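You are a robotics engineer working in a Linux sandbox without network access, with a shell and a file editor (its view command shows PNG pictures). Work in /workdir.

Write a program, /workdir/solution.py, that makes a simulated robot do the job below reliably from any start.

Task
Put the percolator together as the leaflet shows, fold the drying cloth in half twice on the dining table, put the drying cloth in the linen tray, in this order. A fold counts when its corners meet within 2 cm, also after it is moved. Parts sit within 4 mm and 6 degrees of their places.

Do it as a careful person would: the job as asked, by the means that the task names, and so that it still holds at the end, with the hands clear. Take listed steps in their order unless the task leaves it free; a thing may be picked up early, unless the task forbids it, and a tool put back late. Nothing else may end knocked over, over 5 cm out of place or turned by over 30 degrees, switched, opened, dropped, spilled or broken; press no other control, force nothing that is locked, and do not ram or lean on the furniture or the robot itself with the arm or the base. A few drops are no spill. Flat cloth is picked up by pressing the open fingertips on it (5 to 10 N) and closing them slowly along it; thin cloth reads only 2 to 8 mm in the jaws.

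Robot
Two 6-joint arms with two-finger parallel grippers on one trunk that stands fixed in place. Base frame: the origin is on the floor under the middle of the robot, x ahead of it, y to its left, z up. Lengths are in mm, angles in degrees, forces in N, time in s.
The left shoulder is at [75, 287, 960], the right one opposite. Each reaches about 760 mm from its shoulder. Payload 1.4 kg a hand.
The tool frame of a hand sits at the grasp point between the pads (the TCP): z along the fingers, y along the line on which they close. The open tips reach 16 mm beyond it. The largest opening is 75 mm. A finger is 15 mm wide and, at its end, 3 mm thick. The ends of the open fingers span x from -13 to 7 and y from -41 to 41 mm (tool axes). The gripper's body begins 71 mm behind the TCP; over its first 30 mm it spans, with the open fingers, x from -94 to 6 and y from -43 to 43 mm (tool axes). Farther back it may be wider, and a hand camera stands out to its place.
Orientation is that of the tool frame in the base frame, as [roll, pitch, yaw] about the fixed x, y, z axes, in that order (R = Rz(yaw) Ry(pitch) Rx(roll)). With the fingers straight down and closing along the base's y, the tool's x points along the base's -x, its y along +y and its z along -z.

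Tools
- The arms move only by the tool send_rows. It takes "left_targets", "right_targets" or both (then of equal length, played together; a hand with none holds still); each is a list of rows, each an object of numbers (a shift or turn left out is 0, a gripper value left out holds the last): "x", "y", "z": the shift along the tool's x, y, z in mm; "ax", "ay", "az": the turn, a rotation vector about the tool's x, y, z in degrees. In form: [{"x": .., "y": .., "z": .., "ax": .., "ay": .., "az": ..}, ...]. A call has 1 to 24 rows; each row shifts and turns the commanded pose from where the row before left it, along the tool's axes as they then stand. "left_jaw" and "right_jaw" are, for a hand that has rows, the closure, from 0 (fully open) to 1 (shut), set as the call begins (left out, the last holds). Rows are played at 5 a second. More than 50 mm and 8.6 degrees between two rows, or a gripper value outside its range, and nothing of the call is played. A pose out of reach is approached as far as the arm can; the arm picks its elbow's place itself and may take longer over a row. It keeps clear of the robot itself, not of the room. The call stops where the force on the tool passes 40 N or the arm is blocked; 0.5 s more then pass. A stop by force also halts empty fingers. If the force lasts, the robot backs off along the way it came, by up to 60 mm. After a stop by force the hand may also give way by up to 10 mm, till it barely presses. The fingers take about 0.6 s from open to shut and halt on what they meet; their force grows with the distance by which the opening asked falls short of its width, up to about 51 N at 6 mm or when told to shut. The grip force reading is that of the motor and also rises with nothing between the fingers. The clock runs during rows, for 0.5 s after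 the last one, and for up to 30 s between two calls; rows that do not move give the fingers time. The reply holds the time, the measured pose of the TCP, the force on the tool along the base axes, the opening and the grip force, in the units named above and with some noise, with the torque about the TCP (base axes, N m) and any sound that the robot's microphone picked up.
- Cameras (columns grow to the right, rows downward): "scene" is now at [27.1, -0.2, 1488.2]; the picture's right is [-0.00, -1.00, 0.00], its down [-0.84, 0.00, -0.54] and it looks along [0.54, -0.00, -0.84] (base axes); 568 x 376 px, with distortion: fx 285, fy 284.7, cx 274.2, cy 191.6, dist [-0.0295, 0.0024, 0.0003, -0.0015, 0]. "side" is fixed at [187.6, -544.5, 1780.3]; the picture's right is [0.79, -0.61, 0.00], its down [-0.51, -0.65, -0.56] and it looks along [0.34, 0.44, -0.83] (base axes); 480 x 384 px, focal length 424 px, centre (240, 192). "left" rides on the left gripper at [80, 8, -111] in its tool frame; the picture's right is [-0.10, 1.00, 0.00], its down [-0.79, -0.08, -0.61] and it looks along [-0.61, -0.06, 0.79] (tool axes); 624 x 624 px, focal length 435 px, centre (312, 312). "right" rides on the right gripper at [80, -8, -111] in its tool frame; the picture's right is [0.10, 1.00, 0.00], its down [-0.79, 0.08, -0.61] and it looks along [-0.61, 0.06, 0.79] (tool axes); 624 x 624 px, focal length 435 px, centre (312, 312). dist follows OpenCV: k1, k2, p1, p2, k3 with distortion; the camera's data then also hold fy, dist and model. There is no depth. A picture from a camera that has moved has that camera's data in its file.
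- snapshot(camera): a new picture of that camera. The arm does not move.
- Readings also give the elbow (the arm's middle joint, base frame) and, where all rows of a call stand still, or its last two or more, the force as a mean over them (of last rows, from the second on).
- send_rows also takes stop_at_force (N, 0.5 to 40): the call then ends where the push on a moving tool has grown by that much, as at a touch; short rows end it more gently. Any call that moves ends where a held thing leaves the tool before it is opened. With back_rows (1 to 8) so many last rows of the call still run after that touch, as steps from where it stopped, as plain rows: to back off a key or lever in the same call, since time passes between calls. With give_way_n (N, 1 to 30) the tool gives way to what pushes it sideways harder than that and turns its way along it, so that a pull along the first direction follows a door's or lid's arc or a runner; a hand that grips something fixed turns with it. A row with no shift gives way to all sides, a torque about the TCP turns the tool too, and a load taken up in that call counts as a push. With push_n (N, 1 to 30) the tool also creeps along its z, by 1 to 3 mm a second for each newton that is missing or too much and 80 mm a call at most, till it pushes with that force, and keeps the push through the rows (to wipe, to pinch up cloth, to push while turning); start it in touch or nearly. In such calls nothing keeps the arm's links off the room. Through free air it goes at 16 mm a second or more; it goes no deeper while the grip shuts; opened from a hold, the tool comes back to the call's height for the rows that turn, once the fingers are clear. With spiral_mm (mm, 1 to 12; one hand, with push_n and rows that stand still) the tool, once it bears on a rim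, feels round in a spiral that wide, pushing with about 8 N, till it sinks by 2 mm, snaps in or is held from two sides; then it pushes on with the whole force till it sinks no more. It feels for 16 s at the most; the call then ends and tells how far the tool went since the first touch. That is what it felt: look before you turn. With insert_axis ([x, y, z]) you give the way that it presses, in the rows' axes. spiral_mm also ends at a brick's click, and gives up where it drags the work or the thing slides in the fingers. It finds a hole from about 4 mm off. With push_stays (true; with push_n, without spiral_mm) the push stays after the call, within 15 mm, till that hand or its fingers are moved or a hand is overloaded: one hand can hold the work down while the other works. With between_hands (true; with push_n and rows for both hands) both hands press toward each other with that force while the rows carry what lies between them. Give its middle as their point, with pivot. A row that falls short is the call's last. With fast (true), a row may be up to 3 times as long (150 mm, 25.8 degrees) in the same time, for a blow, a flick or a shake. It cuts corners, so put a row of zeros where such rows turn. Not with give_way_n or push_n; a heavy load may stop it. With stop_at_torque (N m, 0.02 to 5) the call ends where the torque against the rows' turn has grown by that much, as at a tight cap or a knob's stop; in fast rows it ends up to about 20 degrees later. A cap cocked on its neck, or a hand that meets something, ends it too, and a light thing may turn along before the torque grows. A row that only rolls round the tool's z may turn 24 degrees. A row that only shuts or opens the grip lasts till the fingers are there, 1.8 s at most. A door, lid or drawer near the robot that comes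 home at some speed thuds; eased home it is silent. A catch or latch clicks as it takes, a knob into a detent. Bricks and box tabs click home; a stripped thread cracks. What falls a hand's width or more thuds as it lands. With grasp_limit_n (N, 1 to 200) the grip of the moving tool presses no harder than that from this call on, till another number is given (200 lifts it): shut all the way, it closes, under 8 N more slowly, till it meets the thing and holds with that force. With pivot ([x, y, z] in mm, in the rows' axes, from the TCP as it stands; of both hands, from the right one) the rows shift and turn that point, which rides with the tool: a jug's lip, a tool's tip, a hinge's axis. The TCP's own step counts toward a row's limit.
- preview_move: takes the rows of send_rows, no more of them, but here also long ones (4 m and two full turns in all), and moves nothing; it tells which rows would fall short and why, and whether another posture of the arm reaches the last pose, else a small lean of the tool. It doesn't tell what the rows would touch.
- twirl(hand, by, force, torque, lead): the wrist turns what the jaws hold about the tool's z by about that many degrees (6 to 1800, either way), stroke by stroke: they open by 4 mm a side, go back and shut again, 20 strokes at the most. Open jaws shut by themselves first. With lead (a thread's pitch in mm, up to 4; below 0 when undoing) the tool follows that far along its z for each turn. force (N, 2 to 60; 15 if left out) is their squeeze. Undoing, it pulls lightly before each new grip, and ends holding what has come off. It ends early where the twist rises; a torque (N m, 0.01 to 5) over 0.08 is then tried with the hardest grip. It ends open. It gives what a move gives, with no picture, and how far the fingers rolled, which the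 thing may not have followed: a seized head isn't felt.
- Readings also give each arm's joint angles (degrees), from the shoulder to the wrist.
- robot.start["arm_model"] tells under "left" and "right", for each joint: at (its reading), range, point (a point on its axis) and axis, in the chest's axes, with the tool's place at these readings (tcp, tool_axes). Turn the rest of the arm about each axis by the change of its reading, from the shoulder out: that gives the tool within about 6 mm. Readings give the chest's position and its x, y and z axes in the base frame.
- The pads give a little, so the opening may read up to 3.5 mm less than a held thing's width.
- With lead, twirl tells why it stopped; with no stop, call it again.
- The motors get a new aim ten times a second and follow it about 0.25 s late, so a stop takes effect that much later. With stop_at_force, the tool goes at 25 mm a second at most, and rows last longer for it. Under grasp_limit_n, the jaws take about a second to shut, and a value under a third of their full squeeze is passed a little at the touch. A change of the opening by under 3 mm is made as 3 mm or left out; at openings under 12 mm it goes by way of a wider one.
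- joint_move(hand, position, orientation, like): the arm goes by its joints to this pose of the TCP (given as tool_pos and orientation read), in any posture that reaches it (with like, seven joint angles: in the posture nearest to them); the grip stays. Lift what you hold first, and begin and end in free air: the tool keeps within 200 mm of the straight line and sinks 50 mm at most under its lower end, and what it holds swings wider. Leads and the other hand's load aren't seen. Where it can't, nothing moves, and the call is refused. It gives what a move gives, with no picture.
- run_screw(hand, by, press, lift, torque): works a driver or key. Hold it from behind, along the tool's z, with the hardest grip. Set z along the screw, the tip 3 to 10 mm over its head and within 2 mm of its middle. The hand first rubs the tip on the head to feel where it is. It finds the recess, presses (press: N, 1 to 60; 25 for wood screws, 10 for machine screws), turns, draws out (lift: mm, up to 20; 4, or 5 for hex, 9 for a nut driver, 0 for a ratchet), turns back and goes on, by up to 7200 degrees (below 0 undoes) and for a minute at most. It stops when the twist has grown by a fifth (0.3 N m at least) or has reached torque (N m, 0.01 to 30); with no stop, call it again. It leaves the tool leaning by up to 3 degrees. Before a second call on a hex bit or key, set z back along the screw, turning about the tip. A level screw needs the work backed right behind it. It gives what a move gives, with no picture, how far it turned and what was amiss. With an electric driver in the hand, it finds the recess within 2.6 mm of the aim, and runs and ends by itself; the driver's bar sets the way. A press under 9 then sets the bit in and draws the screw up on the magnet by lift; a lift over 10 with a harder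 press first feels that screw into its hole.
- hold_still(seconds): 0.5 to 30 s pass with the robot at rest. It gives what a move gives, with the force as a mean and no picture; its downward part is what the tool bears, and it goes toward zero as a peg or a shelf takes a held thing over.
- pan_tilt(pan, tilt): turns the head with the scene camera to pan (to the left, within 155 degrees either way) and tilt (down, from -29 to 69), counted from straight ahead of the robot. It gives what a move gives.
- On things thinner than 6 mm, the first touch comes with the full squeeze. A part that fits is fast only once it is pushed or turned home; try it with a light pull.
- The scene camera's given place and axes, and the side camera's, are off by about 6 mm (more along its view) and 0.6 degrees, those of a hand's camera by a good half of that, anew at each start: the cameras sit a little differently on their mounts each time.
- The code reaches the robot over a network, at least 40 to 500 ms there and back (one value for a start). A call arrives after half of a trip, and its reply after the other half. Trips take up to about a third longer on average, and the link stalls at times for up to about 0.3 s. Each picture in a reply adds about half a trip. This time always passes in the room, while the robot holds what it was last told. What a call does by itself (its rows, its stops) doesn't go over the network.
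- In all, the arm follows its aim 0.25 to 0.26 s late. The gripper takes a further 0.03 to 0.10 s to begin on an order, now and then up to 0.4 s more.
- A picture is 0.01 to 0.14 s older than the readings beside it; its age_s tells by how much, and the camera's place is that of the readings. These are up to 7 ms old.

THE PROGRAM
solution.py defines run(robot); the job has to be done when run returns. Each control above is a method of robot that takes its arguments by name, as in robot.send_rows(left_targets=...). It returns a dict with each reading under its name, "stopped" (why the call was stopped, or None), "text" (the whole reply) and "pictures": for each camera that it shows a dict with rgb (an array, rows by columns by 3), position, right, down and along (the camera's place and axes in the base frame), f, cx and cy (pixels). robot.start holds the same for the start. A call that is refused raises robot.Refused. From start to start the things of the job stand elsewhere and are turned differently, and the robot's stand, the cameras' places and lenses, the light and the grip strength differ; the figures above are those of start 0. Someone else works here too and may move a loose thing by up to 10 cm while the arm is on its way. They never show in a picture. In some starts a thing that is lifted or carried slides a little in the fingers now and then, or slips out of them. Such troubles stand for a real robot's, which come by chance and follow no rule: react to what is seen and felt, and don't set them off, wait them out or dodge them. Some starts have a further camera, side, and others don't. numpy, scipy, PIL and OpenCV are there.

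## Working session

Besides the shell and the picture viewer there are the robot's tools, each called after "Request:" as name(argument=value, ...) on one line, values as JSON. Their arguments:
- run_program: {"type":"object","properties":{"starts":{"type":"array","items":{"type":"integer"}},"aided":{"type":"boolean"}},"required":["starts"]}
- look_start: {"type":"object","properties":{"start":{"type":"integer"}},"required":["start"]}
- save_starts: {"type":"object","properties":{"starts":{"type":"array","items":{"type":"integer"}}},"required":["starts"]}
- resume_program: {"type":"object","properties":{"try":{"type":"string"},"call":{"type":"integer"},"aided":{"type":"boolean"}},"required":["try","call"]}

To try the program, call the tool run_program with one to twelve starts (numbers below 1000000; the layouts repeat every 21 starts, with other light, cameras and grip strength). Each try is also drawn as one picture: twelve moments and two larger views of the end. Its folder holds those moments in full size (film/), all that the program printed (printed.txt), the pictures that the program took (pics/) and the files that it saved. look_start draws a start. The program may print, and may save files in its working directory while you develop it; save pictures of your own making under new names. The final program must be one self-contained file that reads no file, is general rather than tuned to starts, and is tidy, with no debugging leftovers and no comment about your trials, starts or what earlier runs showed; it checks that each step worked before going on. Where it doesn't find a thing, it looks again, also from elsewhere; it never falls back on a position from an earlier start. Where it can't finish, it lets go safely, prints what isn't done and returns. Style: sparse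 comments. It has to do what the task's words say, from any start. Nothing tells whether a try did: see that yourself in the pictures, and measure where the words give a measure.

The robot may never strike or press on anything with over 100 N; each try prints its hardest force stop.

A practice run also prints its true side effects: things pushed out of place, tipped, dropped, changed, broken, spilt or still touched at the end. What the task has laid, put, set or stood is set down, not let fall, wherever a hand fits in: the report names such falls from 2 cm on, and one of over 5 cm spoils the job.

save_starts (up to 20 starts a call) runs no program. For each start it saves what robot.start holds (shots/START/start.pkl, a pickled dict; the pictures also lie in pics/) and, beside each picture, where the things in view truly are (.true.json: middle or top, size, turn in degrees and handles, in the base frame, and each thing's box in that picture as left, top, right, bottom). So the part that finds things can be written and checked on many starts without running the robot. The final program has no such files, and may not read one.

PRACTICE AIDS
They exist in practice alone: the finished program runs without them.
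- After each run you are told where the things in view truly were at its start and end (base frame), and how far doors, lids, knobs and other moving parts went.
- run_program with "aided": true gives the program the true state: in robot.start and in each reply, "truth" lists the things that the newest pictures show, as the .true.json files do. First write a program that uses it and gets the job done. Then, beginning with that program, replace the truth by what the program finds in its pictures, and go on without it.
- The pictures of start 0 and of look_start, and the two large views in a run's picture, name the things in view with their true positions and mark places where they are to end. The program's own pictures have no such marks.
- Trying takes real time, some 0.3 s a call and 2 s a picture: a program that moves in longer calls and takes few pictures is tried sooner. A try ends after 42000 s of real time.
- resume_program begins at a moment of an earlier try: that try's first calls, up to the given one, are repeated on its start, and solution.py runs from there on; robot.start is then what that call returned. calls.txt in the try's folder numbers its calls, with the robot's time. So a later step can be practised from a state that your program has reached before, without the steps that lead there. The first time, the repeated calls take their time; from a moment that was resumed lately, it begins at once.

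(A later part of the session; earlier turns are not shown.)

View /workdir/pics/m.png

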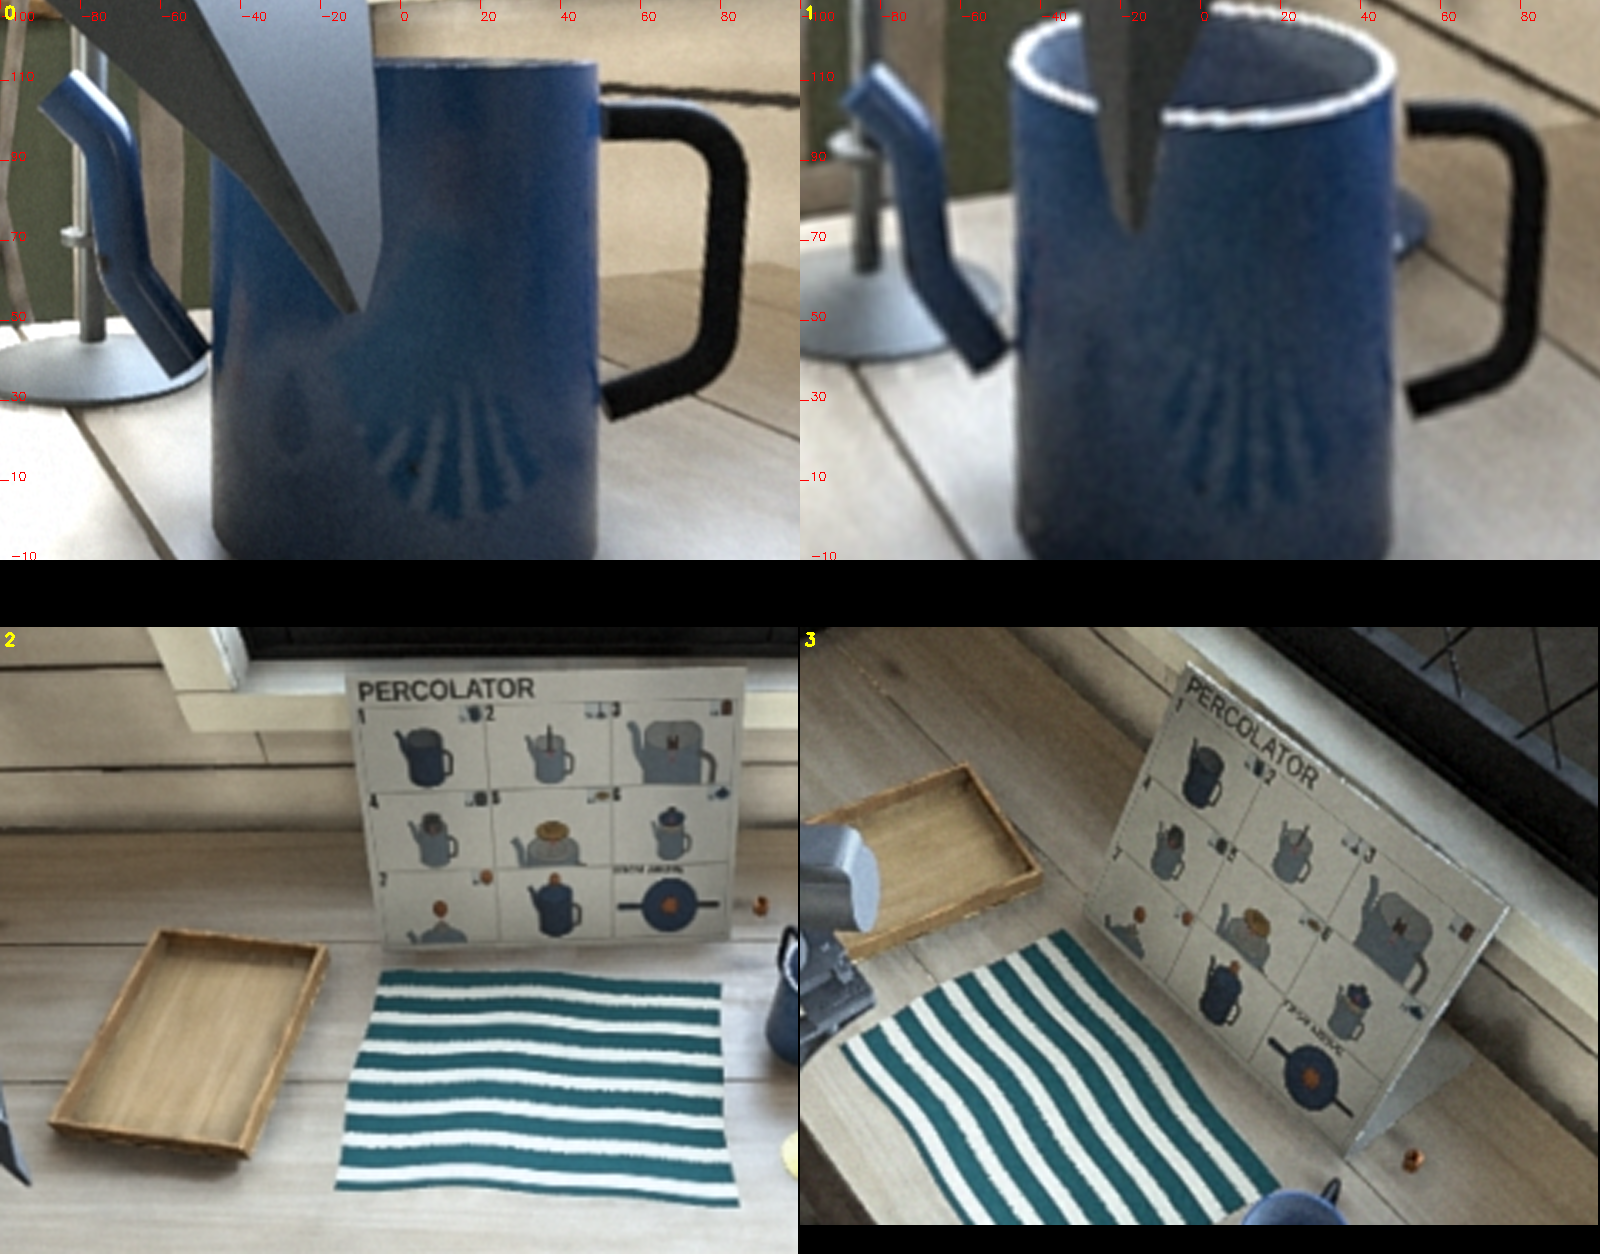

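```bash
cd /workdir; ls dev pics runs; cat dev/kin.py dev/base0.py
```

```text
dev:
ba.pkl
base0.py
cams0.pkl
cams_0.pkl
cams_1.pkl
cams_11.pkl
cams_19.pkl
cams_2.pkl
cams_3.pkl
cams_4.pkl
cams_7.pkl
e1.py
e2.py
e3.py
e4.py
f1.py
f2.py
f3.py
f4.py
f5.py
f6.py
f7.py
f8.py
kin.py
mont.py
vis0.py

pics:
l.png
m.png
m0.png
m1.png

runs:
003_start0
004_start0
005_start0
005_start1
005_start11
005_start19
005_start2
005_start3
005_start4
005_start7
006_start0
006_start1
006_start2
006_start3
006_start4
006_start5
006_start6
006_start7
import numpy as np, pickle
from scipy.spatial.transform import Rotation as Rot
np.set_printoptions(suppress=True,precision=2,linewidth=170)
class Kin:
    def __init__(s,m,chest):
        k=[0,1,3,4,5,6]
        s.at=np.array(m['at'])[k]; s.rng=np.array(m['range'])[k]
        s.pt=np.array(m['point'])[k]+chest; s.ax=np.array(m['axis'])[k]
        s.ax/=np.linalg.norm(s.ax,axis=1)[:,None]
        s.p=np.array(m['tcp'])+chest
        s.R=Rot.from_matrix(np.array(m['tool_axes']).T).as_matrix()
    def fk(s,q):
        R=np.eye(3);t=np.zeros(3);A=[];P=[]
        for i in range(6):
            A.append(R@s.ax[i]);P.append(R@s.pt[i]+t)
            r=Rot.from_rotvec(s.ax[i]*np.radians(q[i]-s.at[i])).as_matrix()
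            t=t+R@(s.pt[i]-r@s.pt[i]);R=R@r
        return R@s.p+t,R@s.R,np.array(A),np.array(P)
    def ik(s,p,R,q=None):
        q=np.array([s.at[0]*0,45,90,45,90,0.]) if q is None else np.array(q,float)
        for _ in range(60):
            p0,R0,A,P=s.fk(q)
            e=np.r_[p-p0,200*Rot.from_matrix(R@R0.T).as_rotvec()]
            if np.linalg.norm(e)<.05:break
            J=np.vstack([np.cross(A,p0-P).T,200*A.T])
            d=np.degrees(np.linalg.solve(J.T@J+25*np.eye(6),J.T@e))
            q=np.clip(q+d*min(1,15/abs(d).max()),s.rng[:,0],s.rng[:,1])
        return q,np.linalg.norm(e)
if __name__=='__main__':
    s=pickle.load(open('/workdir/shots/0/start.pkl','rb'))
    K=Kin(s['arm_model']['right'],np.array(s['chest position']))
    D=np.diag([-1.,1,-1])
    for z in (760,900,1000,1050):
        print('z',z)
        for x in (150,230,300,400,500,600,650,700,740,770):
            print(x,end=' ')
            for y in (-520,-300,-130,50):
                q,e=K.ik(np.array([x,y,z]),D)
                print(np.round(q).astype(int),round(e),end=' | ')
            print()
import numpy as np, pickle, cv2, time
from scipy.spatial.transform import Rotation as Rot
np.set_printoptions(suppress=True,precision=2,linewidth=170)
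def pose_R(yaw,pitch,spin=0):
    return Rot.from_euler('z',yaw,degrees=True).as_matrix()@Rot.from_euler('y',-pitch,degrees=True).as_matrix()@np.diag([-1.,1,-1])@Rot.from_euler('z',spin,degrees=True).as_matrix()
class B:
    def __init__(s,robot):
        s.r=robot; s.last=robot.start; s.n=0; s.log=[]
        s.cmd={h:s.pose(h) for h in('left','right')}
    def pose(s,h):
        return np.array(s.last[h+'_tool_pos']),Rot.from_euler('xyz',s.last[h+'_orientation'],degrees=True).as_matrix()
    def go(s,h,p,R,step=40,**kw):
        p0,R0=s.cmd[h]; p=np.array(p,float)
        rv=Rot.from_matrix(R0.T@R).as_rotvec()
        n=int(max(1,np.ceil(np.linalg.norm(p-p0)/step),np.ceil(np.degrees(np.linalg.norm(rv))/8)))
        rows=[]
        for i in range(n):
            Ri=R0@Rot.from_rotvec(rv*i/n).as_matrix()
            d=Ri.T@(p-p0)/n; a=np.degrees(rv)/n
            rows.append(dict(x=d[0],y=d[1],z=d[2],ax=a[0],ay=a[1],az=a[2]))
        for i in range(0,n,24):
            s.last=s.r.send_rows(**{h+'_targets':rows[i:i+24]},**kw)
        s.cmd[h]=(p,R)
        m=s.pose(h)
        print(h,'to',p,'err',m[0]-p,np.degrees(Rot.from_matrix(m[1]@R.T).as_rotvec()),'F',s.last[h+'_ft_force'],s.last['stopped'],'w',s.last[h+'_gripper_width'],'t',s.last['time'],file=open('log.txt','a'))
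        return s.last
    def snap(s,c,tag=''):
        r=s.r.snapshot(camera=c)
        d=dict(r); d['tag']=tag; d['state']={k:v for k,v in s.last.items() if k!='pictures'}
        pickle.dump(d,open(f's{s.n:03d}_{c}.pkl','wb')); s.n+=1
        return r
```

```bash
cd /workdir; cat dev/vis0.py; cat dev/f5.py; cat dev/f7.py
```

```text
import numpy as np, cv2, pickle, glob, json
from scipy.spatial.transform import Rotation as Rot
from scipy.optimize import least_squares
from scipy.ndimage import map_coordinates
np.set_printoptions(suppress=True,precision=2,linewidth=170)
def rv(v): return Rot.from_rotvec(v).as_matrix()
D0=dict(
 pot=dict(R=47,Ri=43.5,H=115,F=3),
 stem=dict(R=41.5,h0=2,h1=12,r=4.3,rc=10,c0=46,c1=50,H=131),
 spring=dict(R=9,Ri=6,H=20),
 cup=dict(R=29,Ri=26,H=40,rt=9,ri=5.7,Ht=40),
 plate=dict(R=29.5,t=3,rh=10.5,ri=5.3,H=14),
 lid=dict(Rp=42,hp=6,R=48,hf=9,rc=13.5,hc=32,ri=10,H=46),
 knob=dict(rp=9.5,hp=8,r1=14,R=15,h2=19,r3=12,h3=26,r4=7,H=30))
def prof(n,d):
    g=type('o',(),d)
    if n=='pot': return [(0,0),(g.R,0),(g.R,g.H),(g.Ri,g.H),(g.Ri,g.F),(0,g.F)]
    if n=='stem': return [(0,0),(g.R,0),(g.R,g.h0),(g.r,g.h1),(g.r,g.c0),(g.rc,g.c0),(g.rc,g.c1),(g.r,g.c1),(g.r,g.H),(0,g.H)]
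    if n=='spring': return [(g.Ri,0),(g.R,0),(g.R,g.H),(g.Ri,g.H),(g.Ri,0)]
    if n=='cup': return [(g.ri,0),(g.R,0),(g.R,g.H),(g.Ri,g.H),(g.Ri,3),(g.rt,3),(g.rt,g.Ht),(g.ri,g.Ht),(g.ri,0)]
    if n=='plate': return [(g.ri,0),(g.R,0),(g.R,g.t),(g.rh,g.t),(g.rh,g.H),(g.ri,g.H),(g.ri,0)]
    if n=='lid': return [(0,0),(g.Rp,0),(g.Rp,g.hp),(g.R,g.hp),(g.R,g.hf),(g.rc,g.hc),(g.rc,g.H),(g.ri,g.H),(g.ri,g.hc),(0,g.hc)]
    if n=='knob': return [(0,0),(g.rp,0),(g.rp,g.hp),(g.r1,g.hp),(g.R,g.h2),(g.r3,g.h3),(g.r4,g.H),(0,g.H)]
CIRC=dict(pot=[1,2,3],stem=[1,2,3,5,6,7,8],spring=[1,2,3],cup=[1,2,3,6,7],plate=[1,2,3,4,5],lid=[1,3,4,5,6,7],knob=[1,3,-4,-5,-6])
SIL=dict(pot=[1],stem=[2,3,5,7],spring=[1],cup=[1],plate=[3],lid=[1,4,5],knob=[1,3,4,5])
NAMES={'coffee pot':'pot','pump stem':'stem','copper spring':'spring','coffee filter cup':'cup','spreader plate':'plate','coffee pot lid':'lid','amber knob':'knob'}
class Cam:
    def __init__(s,d):
        s.rgb=d['rgb']; s.p=np.array(d['position'],float)
        s.R=Rot.from_matrix(np.array([d['right'],d['down'],d['along']]).T).as_matrix()
        s.f=d['f'];s.c=np.array([d['cx'],d['cy']]); s.p0=s.p.copy(); s.R0=s.R.copy()
        s.g=cv2.GaussianBlur(np.sqrt(s.rgb.astype(np.float32)+8)*16,(0,0),.7)
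        s.mask=np.zeros(s.rgb.shape[:2],np.uint8)
    def proj(s,P,p=None,R=None):
        X=(P-(s.p if p is None else p))@(s.R if R is None else R)
        return X[...,:2]/np.maximum(X[...,2:],1)*s.f+s.c-.5
def grid(pr):
    G=np.zeros((560,200),np.uint8)
    cv2.fillPoly(G,[np.int32(np.round(np.array(pr)*4*16))],1,shift=4)
    G=cv2.erode(G,np.ones((3,3),np.uint8))
    return G
def samples(n,pr,o,C,step):
    pr=np.array(pr,float); out=[]
    c=C-o; cr=np.hypot(c[0],c[1]); ph=np.arctan2(c[1],c[0])
    for i in CIRC[n]:
        k=abs(i); m=max(12,int(2*np.pi*pr[k,0]/step)); a=np.arange(m)*2*np.pi/m
        if i<0:
            f=[]
            for j in(k-1,k):
                d=pr[j+1]-pr[j]; f.append(d[1]*(cr*np.cos(a-ph)-pr[k,0])-d[0]*(c[2]-pr[k,1]))
            a=a[f[0]*f[1]<0]
        out+=[(k,0,x,0) for x in a]
    for j in SIL[n]:
        d=pr[j+1]-pr[j]; x=(pr[j,0]+d[0]/d[1]*(c[2]-pr[j,1]))/cr
        if abs(x)<1:
            m=max(1,int(np.hypot(*d)/step))
            out+=[(j,(t+.5)/m,ph+sg*np.arccos(x),1) for t in range(m) for sg in(-1,1)]
    return np.array(out)
def pts(pr,S):
    pr=np.array(pr,float); j=S[:,0].astype(int); d=pr[j+1]-pr[j]; q=pr[j]+S[:,1:2]*d
    c,s=np.cos(S[:,2]),np.sin(S[:,2])
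    P=np.c_[q[:,0]*c,q[:,0]*s,q[:,1]]
    T=np.where(S[:,3:4]>0,np.c_[d[:,0]*c,d[:,0]*s,d[:,1]],np.c_[-s,c,0*c])
    return P,T/np.linalg.norm(T,axis=1)[:,None]
def hidden(P,C,objs):
    V=C-P; V/=np.linalg.norm(V,axis=1)[:,None]; h=np.zeros(len(P),bool)
    for o,G in objs:
        t0=((o+[0,0,40]-P)*V).sum(1)
        t=np.maximum(t0[:,None]+np.arange(-110,110,1.),.8)
        X=P[:,None]+t[...,None]*V[:,None]-o
        r=np.minimum((np.hypot(X[...,0],X[...,1])*4+.5).astype(int),199); z=np.clip((X[...,2]*4+.5).astype(int),-1,559)
        h|=G[z,r].any(1)
    return h
def model(cam,pos,D,names=None):
    objs=[(pos[n],grid(prof(n,D[n]))) for n in pos]; out={}
    for n in names or pos:
        pr=prof(n,D[n]); dist=(pos[n]-cam.p)@cam.R[:,2]
        if dist<20: continue
        S=samples(n,pr,pos[n],cam.p,3.5*dist/cam.f); P,T=pts(pr,S); P=P+pos[n]
        u=cam.proj(P); N=cam.proj(P+.1*T)-u; N=np.c_[-N[:,1],N[:,0]]; N/=np.linalg.norm(N,axis=1)[:,None]+1e-9
        ok=(u>4).all(1)&(u<np.array(cam.mask.shape[::-1])-5).all(1)
        ok[ok]=cam.mask[u[ok,1].astype(int),u[ok,0].astype(int)]==0
        ok[ok]=~hidden(P[ok],cam.p,objs)
        if ok.sum()>5: out[n]=(S[ok],P[ok],u[ok],N[ok])
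    return out
def search(cam,u,N,rng):
    t=np.arange(-rng-1.5,rng+1.6,.5); T=np.c_[-N[:,1],N[:,0]]; pr=0
    for k in(-1.2,0,1.2):
        X=(u[:,None]+t[None,:,None]*N[:,None]+k*T[:,None]).astype(np.float32)
        pr=pr+cv2.remap(cam.g,X[...,0],X[...,1],cv2.INTER_CUBIC,borderMode=cv2.BORDER_REPLICATE)/3
    g=np.sqrt(((pr[:,2:]-pr[:,:-2])**2).mean(2)); t=t[1:-1]
    m=g[:,1:-1]; pk=(m>g[:,:-2])&(m>=g[:,2:])
    sc=pk*m/(m+8)*np.exp(-.5*(t[1:-1]/(.6*rng))**2)
    k=sc.argmax(1); i=np.arange(len(u)); a,b,c=g[i,k],g[i,k+1],g[i,k+2]
    off=t[k+1]+.25*(a-c)/np.minimum(a-2*b+c,-1e-6)
    w=np.where(sc[i,k]>0,np.clip((b-2)/8,0,1),0)
    return u+np.where(w>0,off,0)[:,None]*N,w
def omaps(cam,sig=1.5):
    g=cv2.GaussianBlur(cam.g,(0,0),sig); gx=cv2.Sobel(g,-1,1,0)/8; gy=cv2.Sobel(g,-1,0,1)/8
    a,b,c=(gx*gx).mean(2),(gx*gy).mean(2),(gy*gy).mean(2); m=a+c
    k=1/(m+9)*(cam.mask==0)
    return (a-c)*k,2*b*k
def coarse(cam,M,rng=60,rolls=(-6,-4,-2,0,2,4,6)):
    A,B=omaps(cam); P=np.vstack([m[1] for m in M.values()]); N=np.vstack([m[3] for m in M.values()])
    P=P[::max(1,len(P)//300)];N=N[::max(1,len(N)//300)]
    c2,s2=N[:,0]**2-N[:,1]**2,2*N[:,0]*N[:,1]
    a=np.arange(-rng,rng+1,2.5)/cam.f; best=(-1,)
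    for ro in rolls:
        Rs=Rot.from_rotvec(np.c_[np.repeat(a,len(a)),np.tile(a,len(a)),np.full(len(a)**2,np.radians(ro))]).as_matrix()
        X=((P-cam.p)@cam.R)@Rs; u=np.clip(X[...,:2]/X[...,2:]*cam.f+cam.c,0,623).astype(int)
        sc=(A[u[...,1],u[...,0]]*c2+B[u[...,1],u[...,0]]*s2).mean(1); k=sc.argmax()
        if sc[k]>best[0]: best=(sc[k],Rs[k])
    cam.R=cam.R@best[1]; return best[0]
def draw(cam,M,k=1):
    im=cv2.resize(cam.rgb[...,::-1],None,fx=k,fy=k,interpolation=cv2.INTER_CUBIC)
    for m in M.values():
        for x in m[2]: cv2.circle(im,tuple(np.int32(((x+.5)*k-.5)*16)),10,(0,0,255),-1,shift=4)
    return im
def openmask(h):
    m=np.zeros((624,624),np.uint8)
    cv2.fillPoly(m,[np.int32([(0,400),(50,355),(160,270),(195,228),(216,230),(216,280),(196,420),(312,425),(312,478),(403,482),(405,270),(415,248),(436,250),(470,300),(610,420),(624,445),(624,624),(0,624)])],1)
    return m if h=='right' else m[:,::-1].copy()
def truthpos(T):
    pos={}
    for t in T:
        if t['name'] in NAMES: pos[NAMES[t['name']]]=np.array([*t['centre'][:2],750.])
    return pos
import sys,copy; sys.path.insert(0,'/workdir/dev')
from f4 import *
from scipy.optimize import minimize
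def blocks(c):
    Z=np.zeros((3,3)); B={}
    B['mt']=np.vstack([c.tR,Z]); B['mr']=np.vstack([Z,c.tR])
    B['wt']=np.vstack([np.eye(3),Z]); r=c.p0-c.P[0]; B['wr']=np.vstack([np.cross(np.eye(3),r).T*np.pi/180,np.eye(3)])[:,:2]
    for j in range(6): B[f'o{j}']=c.J[:,j:j+1]
    t=tau(c)
    for j in range(1,6): B[f'g{j}']=c.J[:,j:j+1]*t[j]
    B['s']=c.J*np.tanh(t/.05); B['b']=c.J*c.dq; B['k']=c.J*np.radians(c.tq-[0,20,90,60,90,0])
    B['ecc']=np.hstack([c.J*np.sin(np.radians(c.tq)),c.J*np.cos(np.radians(c.tq))])
    u=lambda v:v/np.linalg.norm(v)
    B['len']=np.vstack([np.array([u(c.P[2]-c.P[1]),u(c.P[3]-c.P[2]),u(c.P[4]-c.P[3])]).T,Z])
    B['lat']=np.vstack([np.array([c.A[1],np.cross(c.A[1],c.A[0])]).T,np.zeros((3,2))])
    L=[]
    for j in(1,2,3):
        for a in (u(c.P[j+1]-c.P[j]),np.cross(c.A[j],u(c.P[j+1]-c.P[j]))): L.append(np.r_[np.cross(a,c.p0-c.P[j])*np.pi/180,a])
    B['mis']=np.array(L).T
    return B
CS=[]
for s in data:
    cs=[c for c in prep(s) if len(c.obs)>=2]
    for c in cs: c.B=blocks(c)
    wt=np.ones(len(cs))
    for it in range(3):
        H=0;g=0
        for c,w in zip(cs,wt):
            B,S=design(c,'mogbksw'); W=np.linalg.inv(c.C+np.diag([.3]*3+[.08]*3)**2)*w; H=H+B.T@W@B; g=g+B.T@W@c.e
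        x=np.linalg.solve(H+np.diag(1/S**2),g)
        chi=np.array([(a:=c.e-design(c,'mogbksw')[0]@x)@np.linalg.inv(c.C+np.diag([.3]*3+[.08]*3)**2)@a for c in cs]); wt=1/(1+chi/20)
    CS.append([c for c,k in zip(cs,chi) if k<25]); print(s,len(cs),len(CS[-1]))
ks=list(CS[0][0].B)
from scipy.linalg import block_diag,cho_factor,cho_solve
PRE=[]
for cs in CS:
    G=[(b:=np.vstack([c.B[k] for c in cs]))@b.T for k in ks]
    G+=[block_diag(*[c.J[:,j:j+1]@c.J[:,j:j+1].T for c in cs]) for j in range(6)]+[block_diag(*[c.C for c in cs]),block_diag(*[np.diag([1,1,1,0,0,0.]) for c in cs])]
    PRE.append((np.array(G),np.hstack([c.e for c in cs])))
names=ks+[f'n{j}' for j in range(6)]+['C','np']
def nll(l):
    v=np.exp(2*l); f=0; g=0
    for G,e in PRE:
        K=np.tensordot(v,G,1); cf=cho_factor(K); Ki=cho_solve(cf,np.eye(len(e))); a=Ki@e
        f+=.5*e@a+np.log(np.diag(cf[0])).sum(); g=g+v*np.tensordot(G,Ki-np.outer(a,a),2)
    return f,g
r=minimize(nll,np.log(np.full(len(names),.3)),jac=True,method='L-BFGS-B',bounds=[(-6,3)]*len(names))
print(r.fun,{k:round(float(np.exp(x)),3) for k,x in zip(names,r.x)})
v=np.exp(2*r.x)
for cs,(G,e) in zip(CS,PRE):
    a=np.linalg.solve(np.tensordot(v,G,1),e)
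    print({k:np.round(v[i]*np.vstack([c.B[k] for c in cs]).T@a,2).tolist() for i,k in enumerate(ks) if k in('mt','wt','wr','len','s','b','g1','g2','g3')})
print(np.mean([tau(c) for c in CS[0]],0),np.std([tau(c) for c in CS[0]],0))
import sys,copy; sys.path.insert(0,'/workdir/dev')
from vis0 import *; from mont import mont
# (side, polyline) for the right hand; y counted from the inner face outward
L0=[(1,[(5,3,16),(5,5.5,2),(5,8,-12),(5,16,-31),(5,25.5,-53)]),
    (1,[(4.5,0,15.5),(-5,0,14)]),(1,[(-5,0,13),(-12,0,5.5),(-19,0,-2),(-27,0,-13),(-35,0,-25),(-46,0,-40)]),(1,[(5,.3,16),(5,2.7,16)]),
    (-1,[(5,3,16),(5,5.5,2),(4,8.5,-11.5),(4.5,15,-28),(4.5,22.3,-46.5)]),
    (-1,[(4.5,0,15.5),(-5,0,14)]),(-1,[(-5,0,13),(-12,0,5.5),(-19,0,-2),(-27,0,-13)]),(-1,[(5,.3,16),(5,2.7,16)]),
    (-1,[(4,-12,-63),(4,-30,-63)])]
V=np.array([p for s,l in L0 for p in l],float); V0=V.copy(); SG=np.array([s for s,l in L0 for p in l]); seg=[];k=0
for s,l in L0: seg+=[k+i for i in range(len(l)-1)]; k+=len(l)
S=np.array([(j,(t+.5)/n) for j in seg for n in[max(2,int(np.linalg.norm(V[j+1]-V[j])/1.5))] for t in range(n)]); J=S[:,0].astype(int)
def P3(V,w,m):
    X=V.copy(); X[:,1]=SG*m*(X[:,1]+w/2); return X[J]+S[:,1:]*(X[J+1]-X[J]),X[J+1]-X[J]
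G=[]
for st in range(8):
    for h in('right','left'):
        cs=[]
        for f in sorted(glob.glob(f'/workdir/runs/006_start{st}/s*{h}.pkl'))[:5]:
            d=pickle.load(open(f,'rb')); c=Cam(d['pictures'][h]); s=d['state']; R=Rot.from_euler('xyz',s[h+'_orientation'],degrees=True).as_matrix()
            c.p=(c.p-s[h+'_tool_pos'])@R; c.R=R.T@c.R; c.w=s[h+'_gripper_width']; c.m=1 if h=='right' else -1
            if c.w>5: cs.append(c)
        p=np.mean([c.p for c in cs],0); R=Rot.from_matrix([c.R for c in cs]).mean().as_matrix()
        g=np.arange(-12,12.1,1.5); d=np.stack(np.meshgrid(g,g,g),-1).reshape(-1,3); sc=0
        for c in cs:
            c.p=p;c.R=R;c.p0=p;c.R0=R; A,B=omaps(c,2.5); P,T=P3(V,c.w,c.m); u=c.proj(P); N=c.proj(P+.01*T)-u; a=2*np.arctan2(N[:,0],-N[:,1])
            U=np.clip(c.proj(P[None]-d[:,None]),0,623).astype(int); sc=sc+(A[U[...,1],U[...,0]]*np.cos(a)+B[U[...,1],U[...,0]]*np.sin(a)).mean(1)
        for c in cs: c.p=p+d[sc.argmax()]
        G.append(cs)
nv=V.size
for it,rng in enumerate((8,6,4,3,3,2,2,2)):
    n=nv+6*len(G); H=np.zeros((n,n)); g=np.zeros(n); rr=[]
    for gi,cs in enumerate(G):
        for c in cs:
            P,T=P3(V,c.w,c.m); u=c.proj(P); N=c.proj(P+.01*T)-u; N=np.c_[-N[:,1],N[:,0]]; N/=np.linalg.norm(N,axis=1)[:,None]
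            e,w=search(c,u,N,rng); r=((u-e)*N).sum(1); w=w/np.sqrt(1+(r/(rng/4))**2); rr+=list(r[w>.1]); f=lambda x:((x-u)*N).sum(1)/.01*w
            A=np.array([f(c.proj(P3(V+.01*x.reshape(-1,3),c.w,c.m)[0])) for x in np.eye(nv)]+[f(c.proj(P,c.p+.01*x)) for x in np.eye(3)]+[f(c.proj(P,None,rv(np.radians(x*.01))@c.R)) for x in np.eye(3)]).T
            I=np.r_[:nv,nv+6*gi:nv+6*gi+6]; H[np.ix_(I,I)]+=A.T@A; g[I]+=A.T@(r*w)
        i=np.r_[nv+6*gi:nv+6*gi+6]; w=1/np.array([3.5]*3+[.35]*3)**2*3; H[i,i]+=w; g[i]+=w*np.r_[c.p-c.p0,np.degrees(Rot.from_matrix(c.R@c.R0.T).as_rotvec())]
    w=np.tile([.3,.3,.3],len(V)).reshape(-1,3); w[V0[:,2]==16,2]=300; w[V0[:,1]==0,1]=30; w=w.ravel()
    H[range(nv),range(nv)]+=w; g[:nv]+=w*(V-V0).ravel()
    x=-np.linalg.solve(H,g); V+=x[:nv].reshape(-1,3)
    for gi,cs in enumerate(G):
        y=x[nv+6*gi:][:6]
        for c in cs: c.p=c.p+y[:3]; c.R=rv(np.radians(y[3:]))@c.R
    print(it,np.median(np.abs(rr)))
k=0
for s,l in L0: print(s,np.round(V[k:k+len(l)],2).tolist()); k+=len(l)
E=np.array([np.r_[cs[0].p-cs[0].p0,np.degrees(Rot.from_matrix(cs[0].R@cs[0].R0.T).as_rotvec())] for cs in G]); print(E[::2]); print(E.mean(0),E.std(0))
print(np.mean([cs[0].p0*[1,cs[0].m,1] for cs in G],0),np.std([cs[0].p0*[1,cs[0].m,1] for cs in G],0))
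ims=[draw(c,{0:(0,0,c.proj(P3(V,c.w,c.m)[0]))})[200:520] for cs in G[:6] for c in cs[1:2]]
mont(ims,'/workdir/pics/m.png',3)
```

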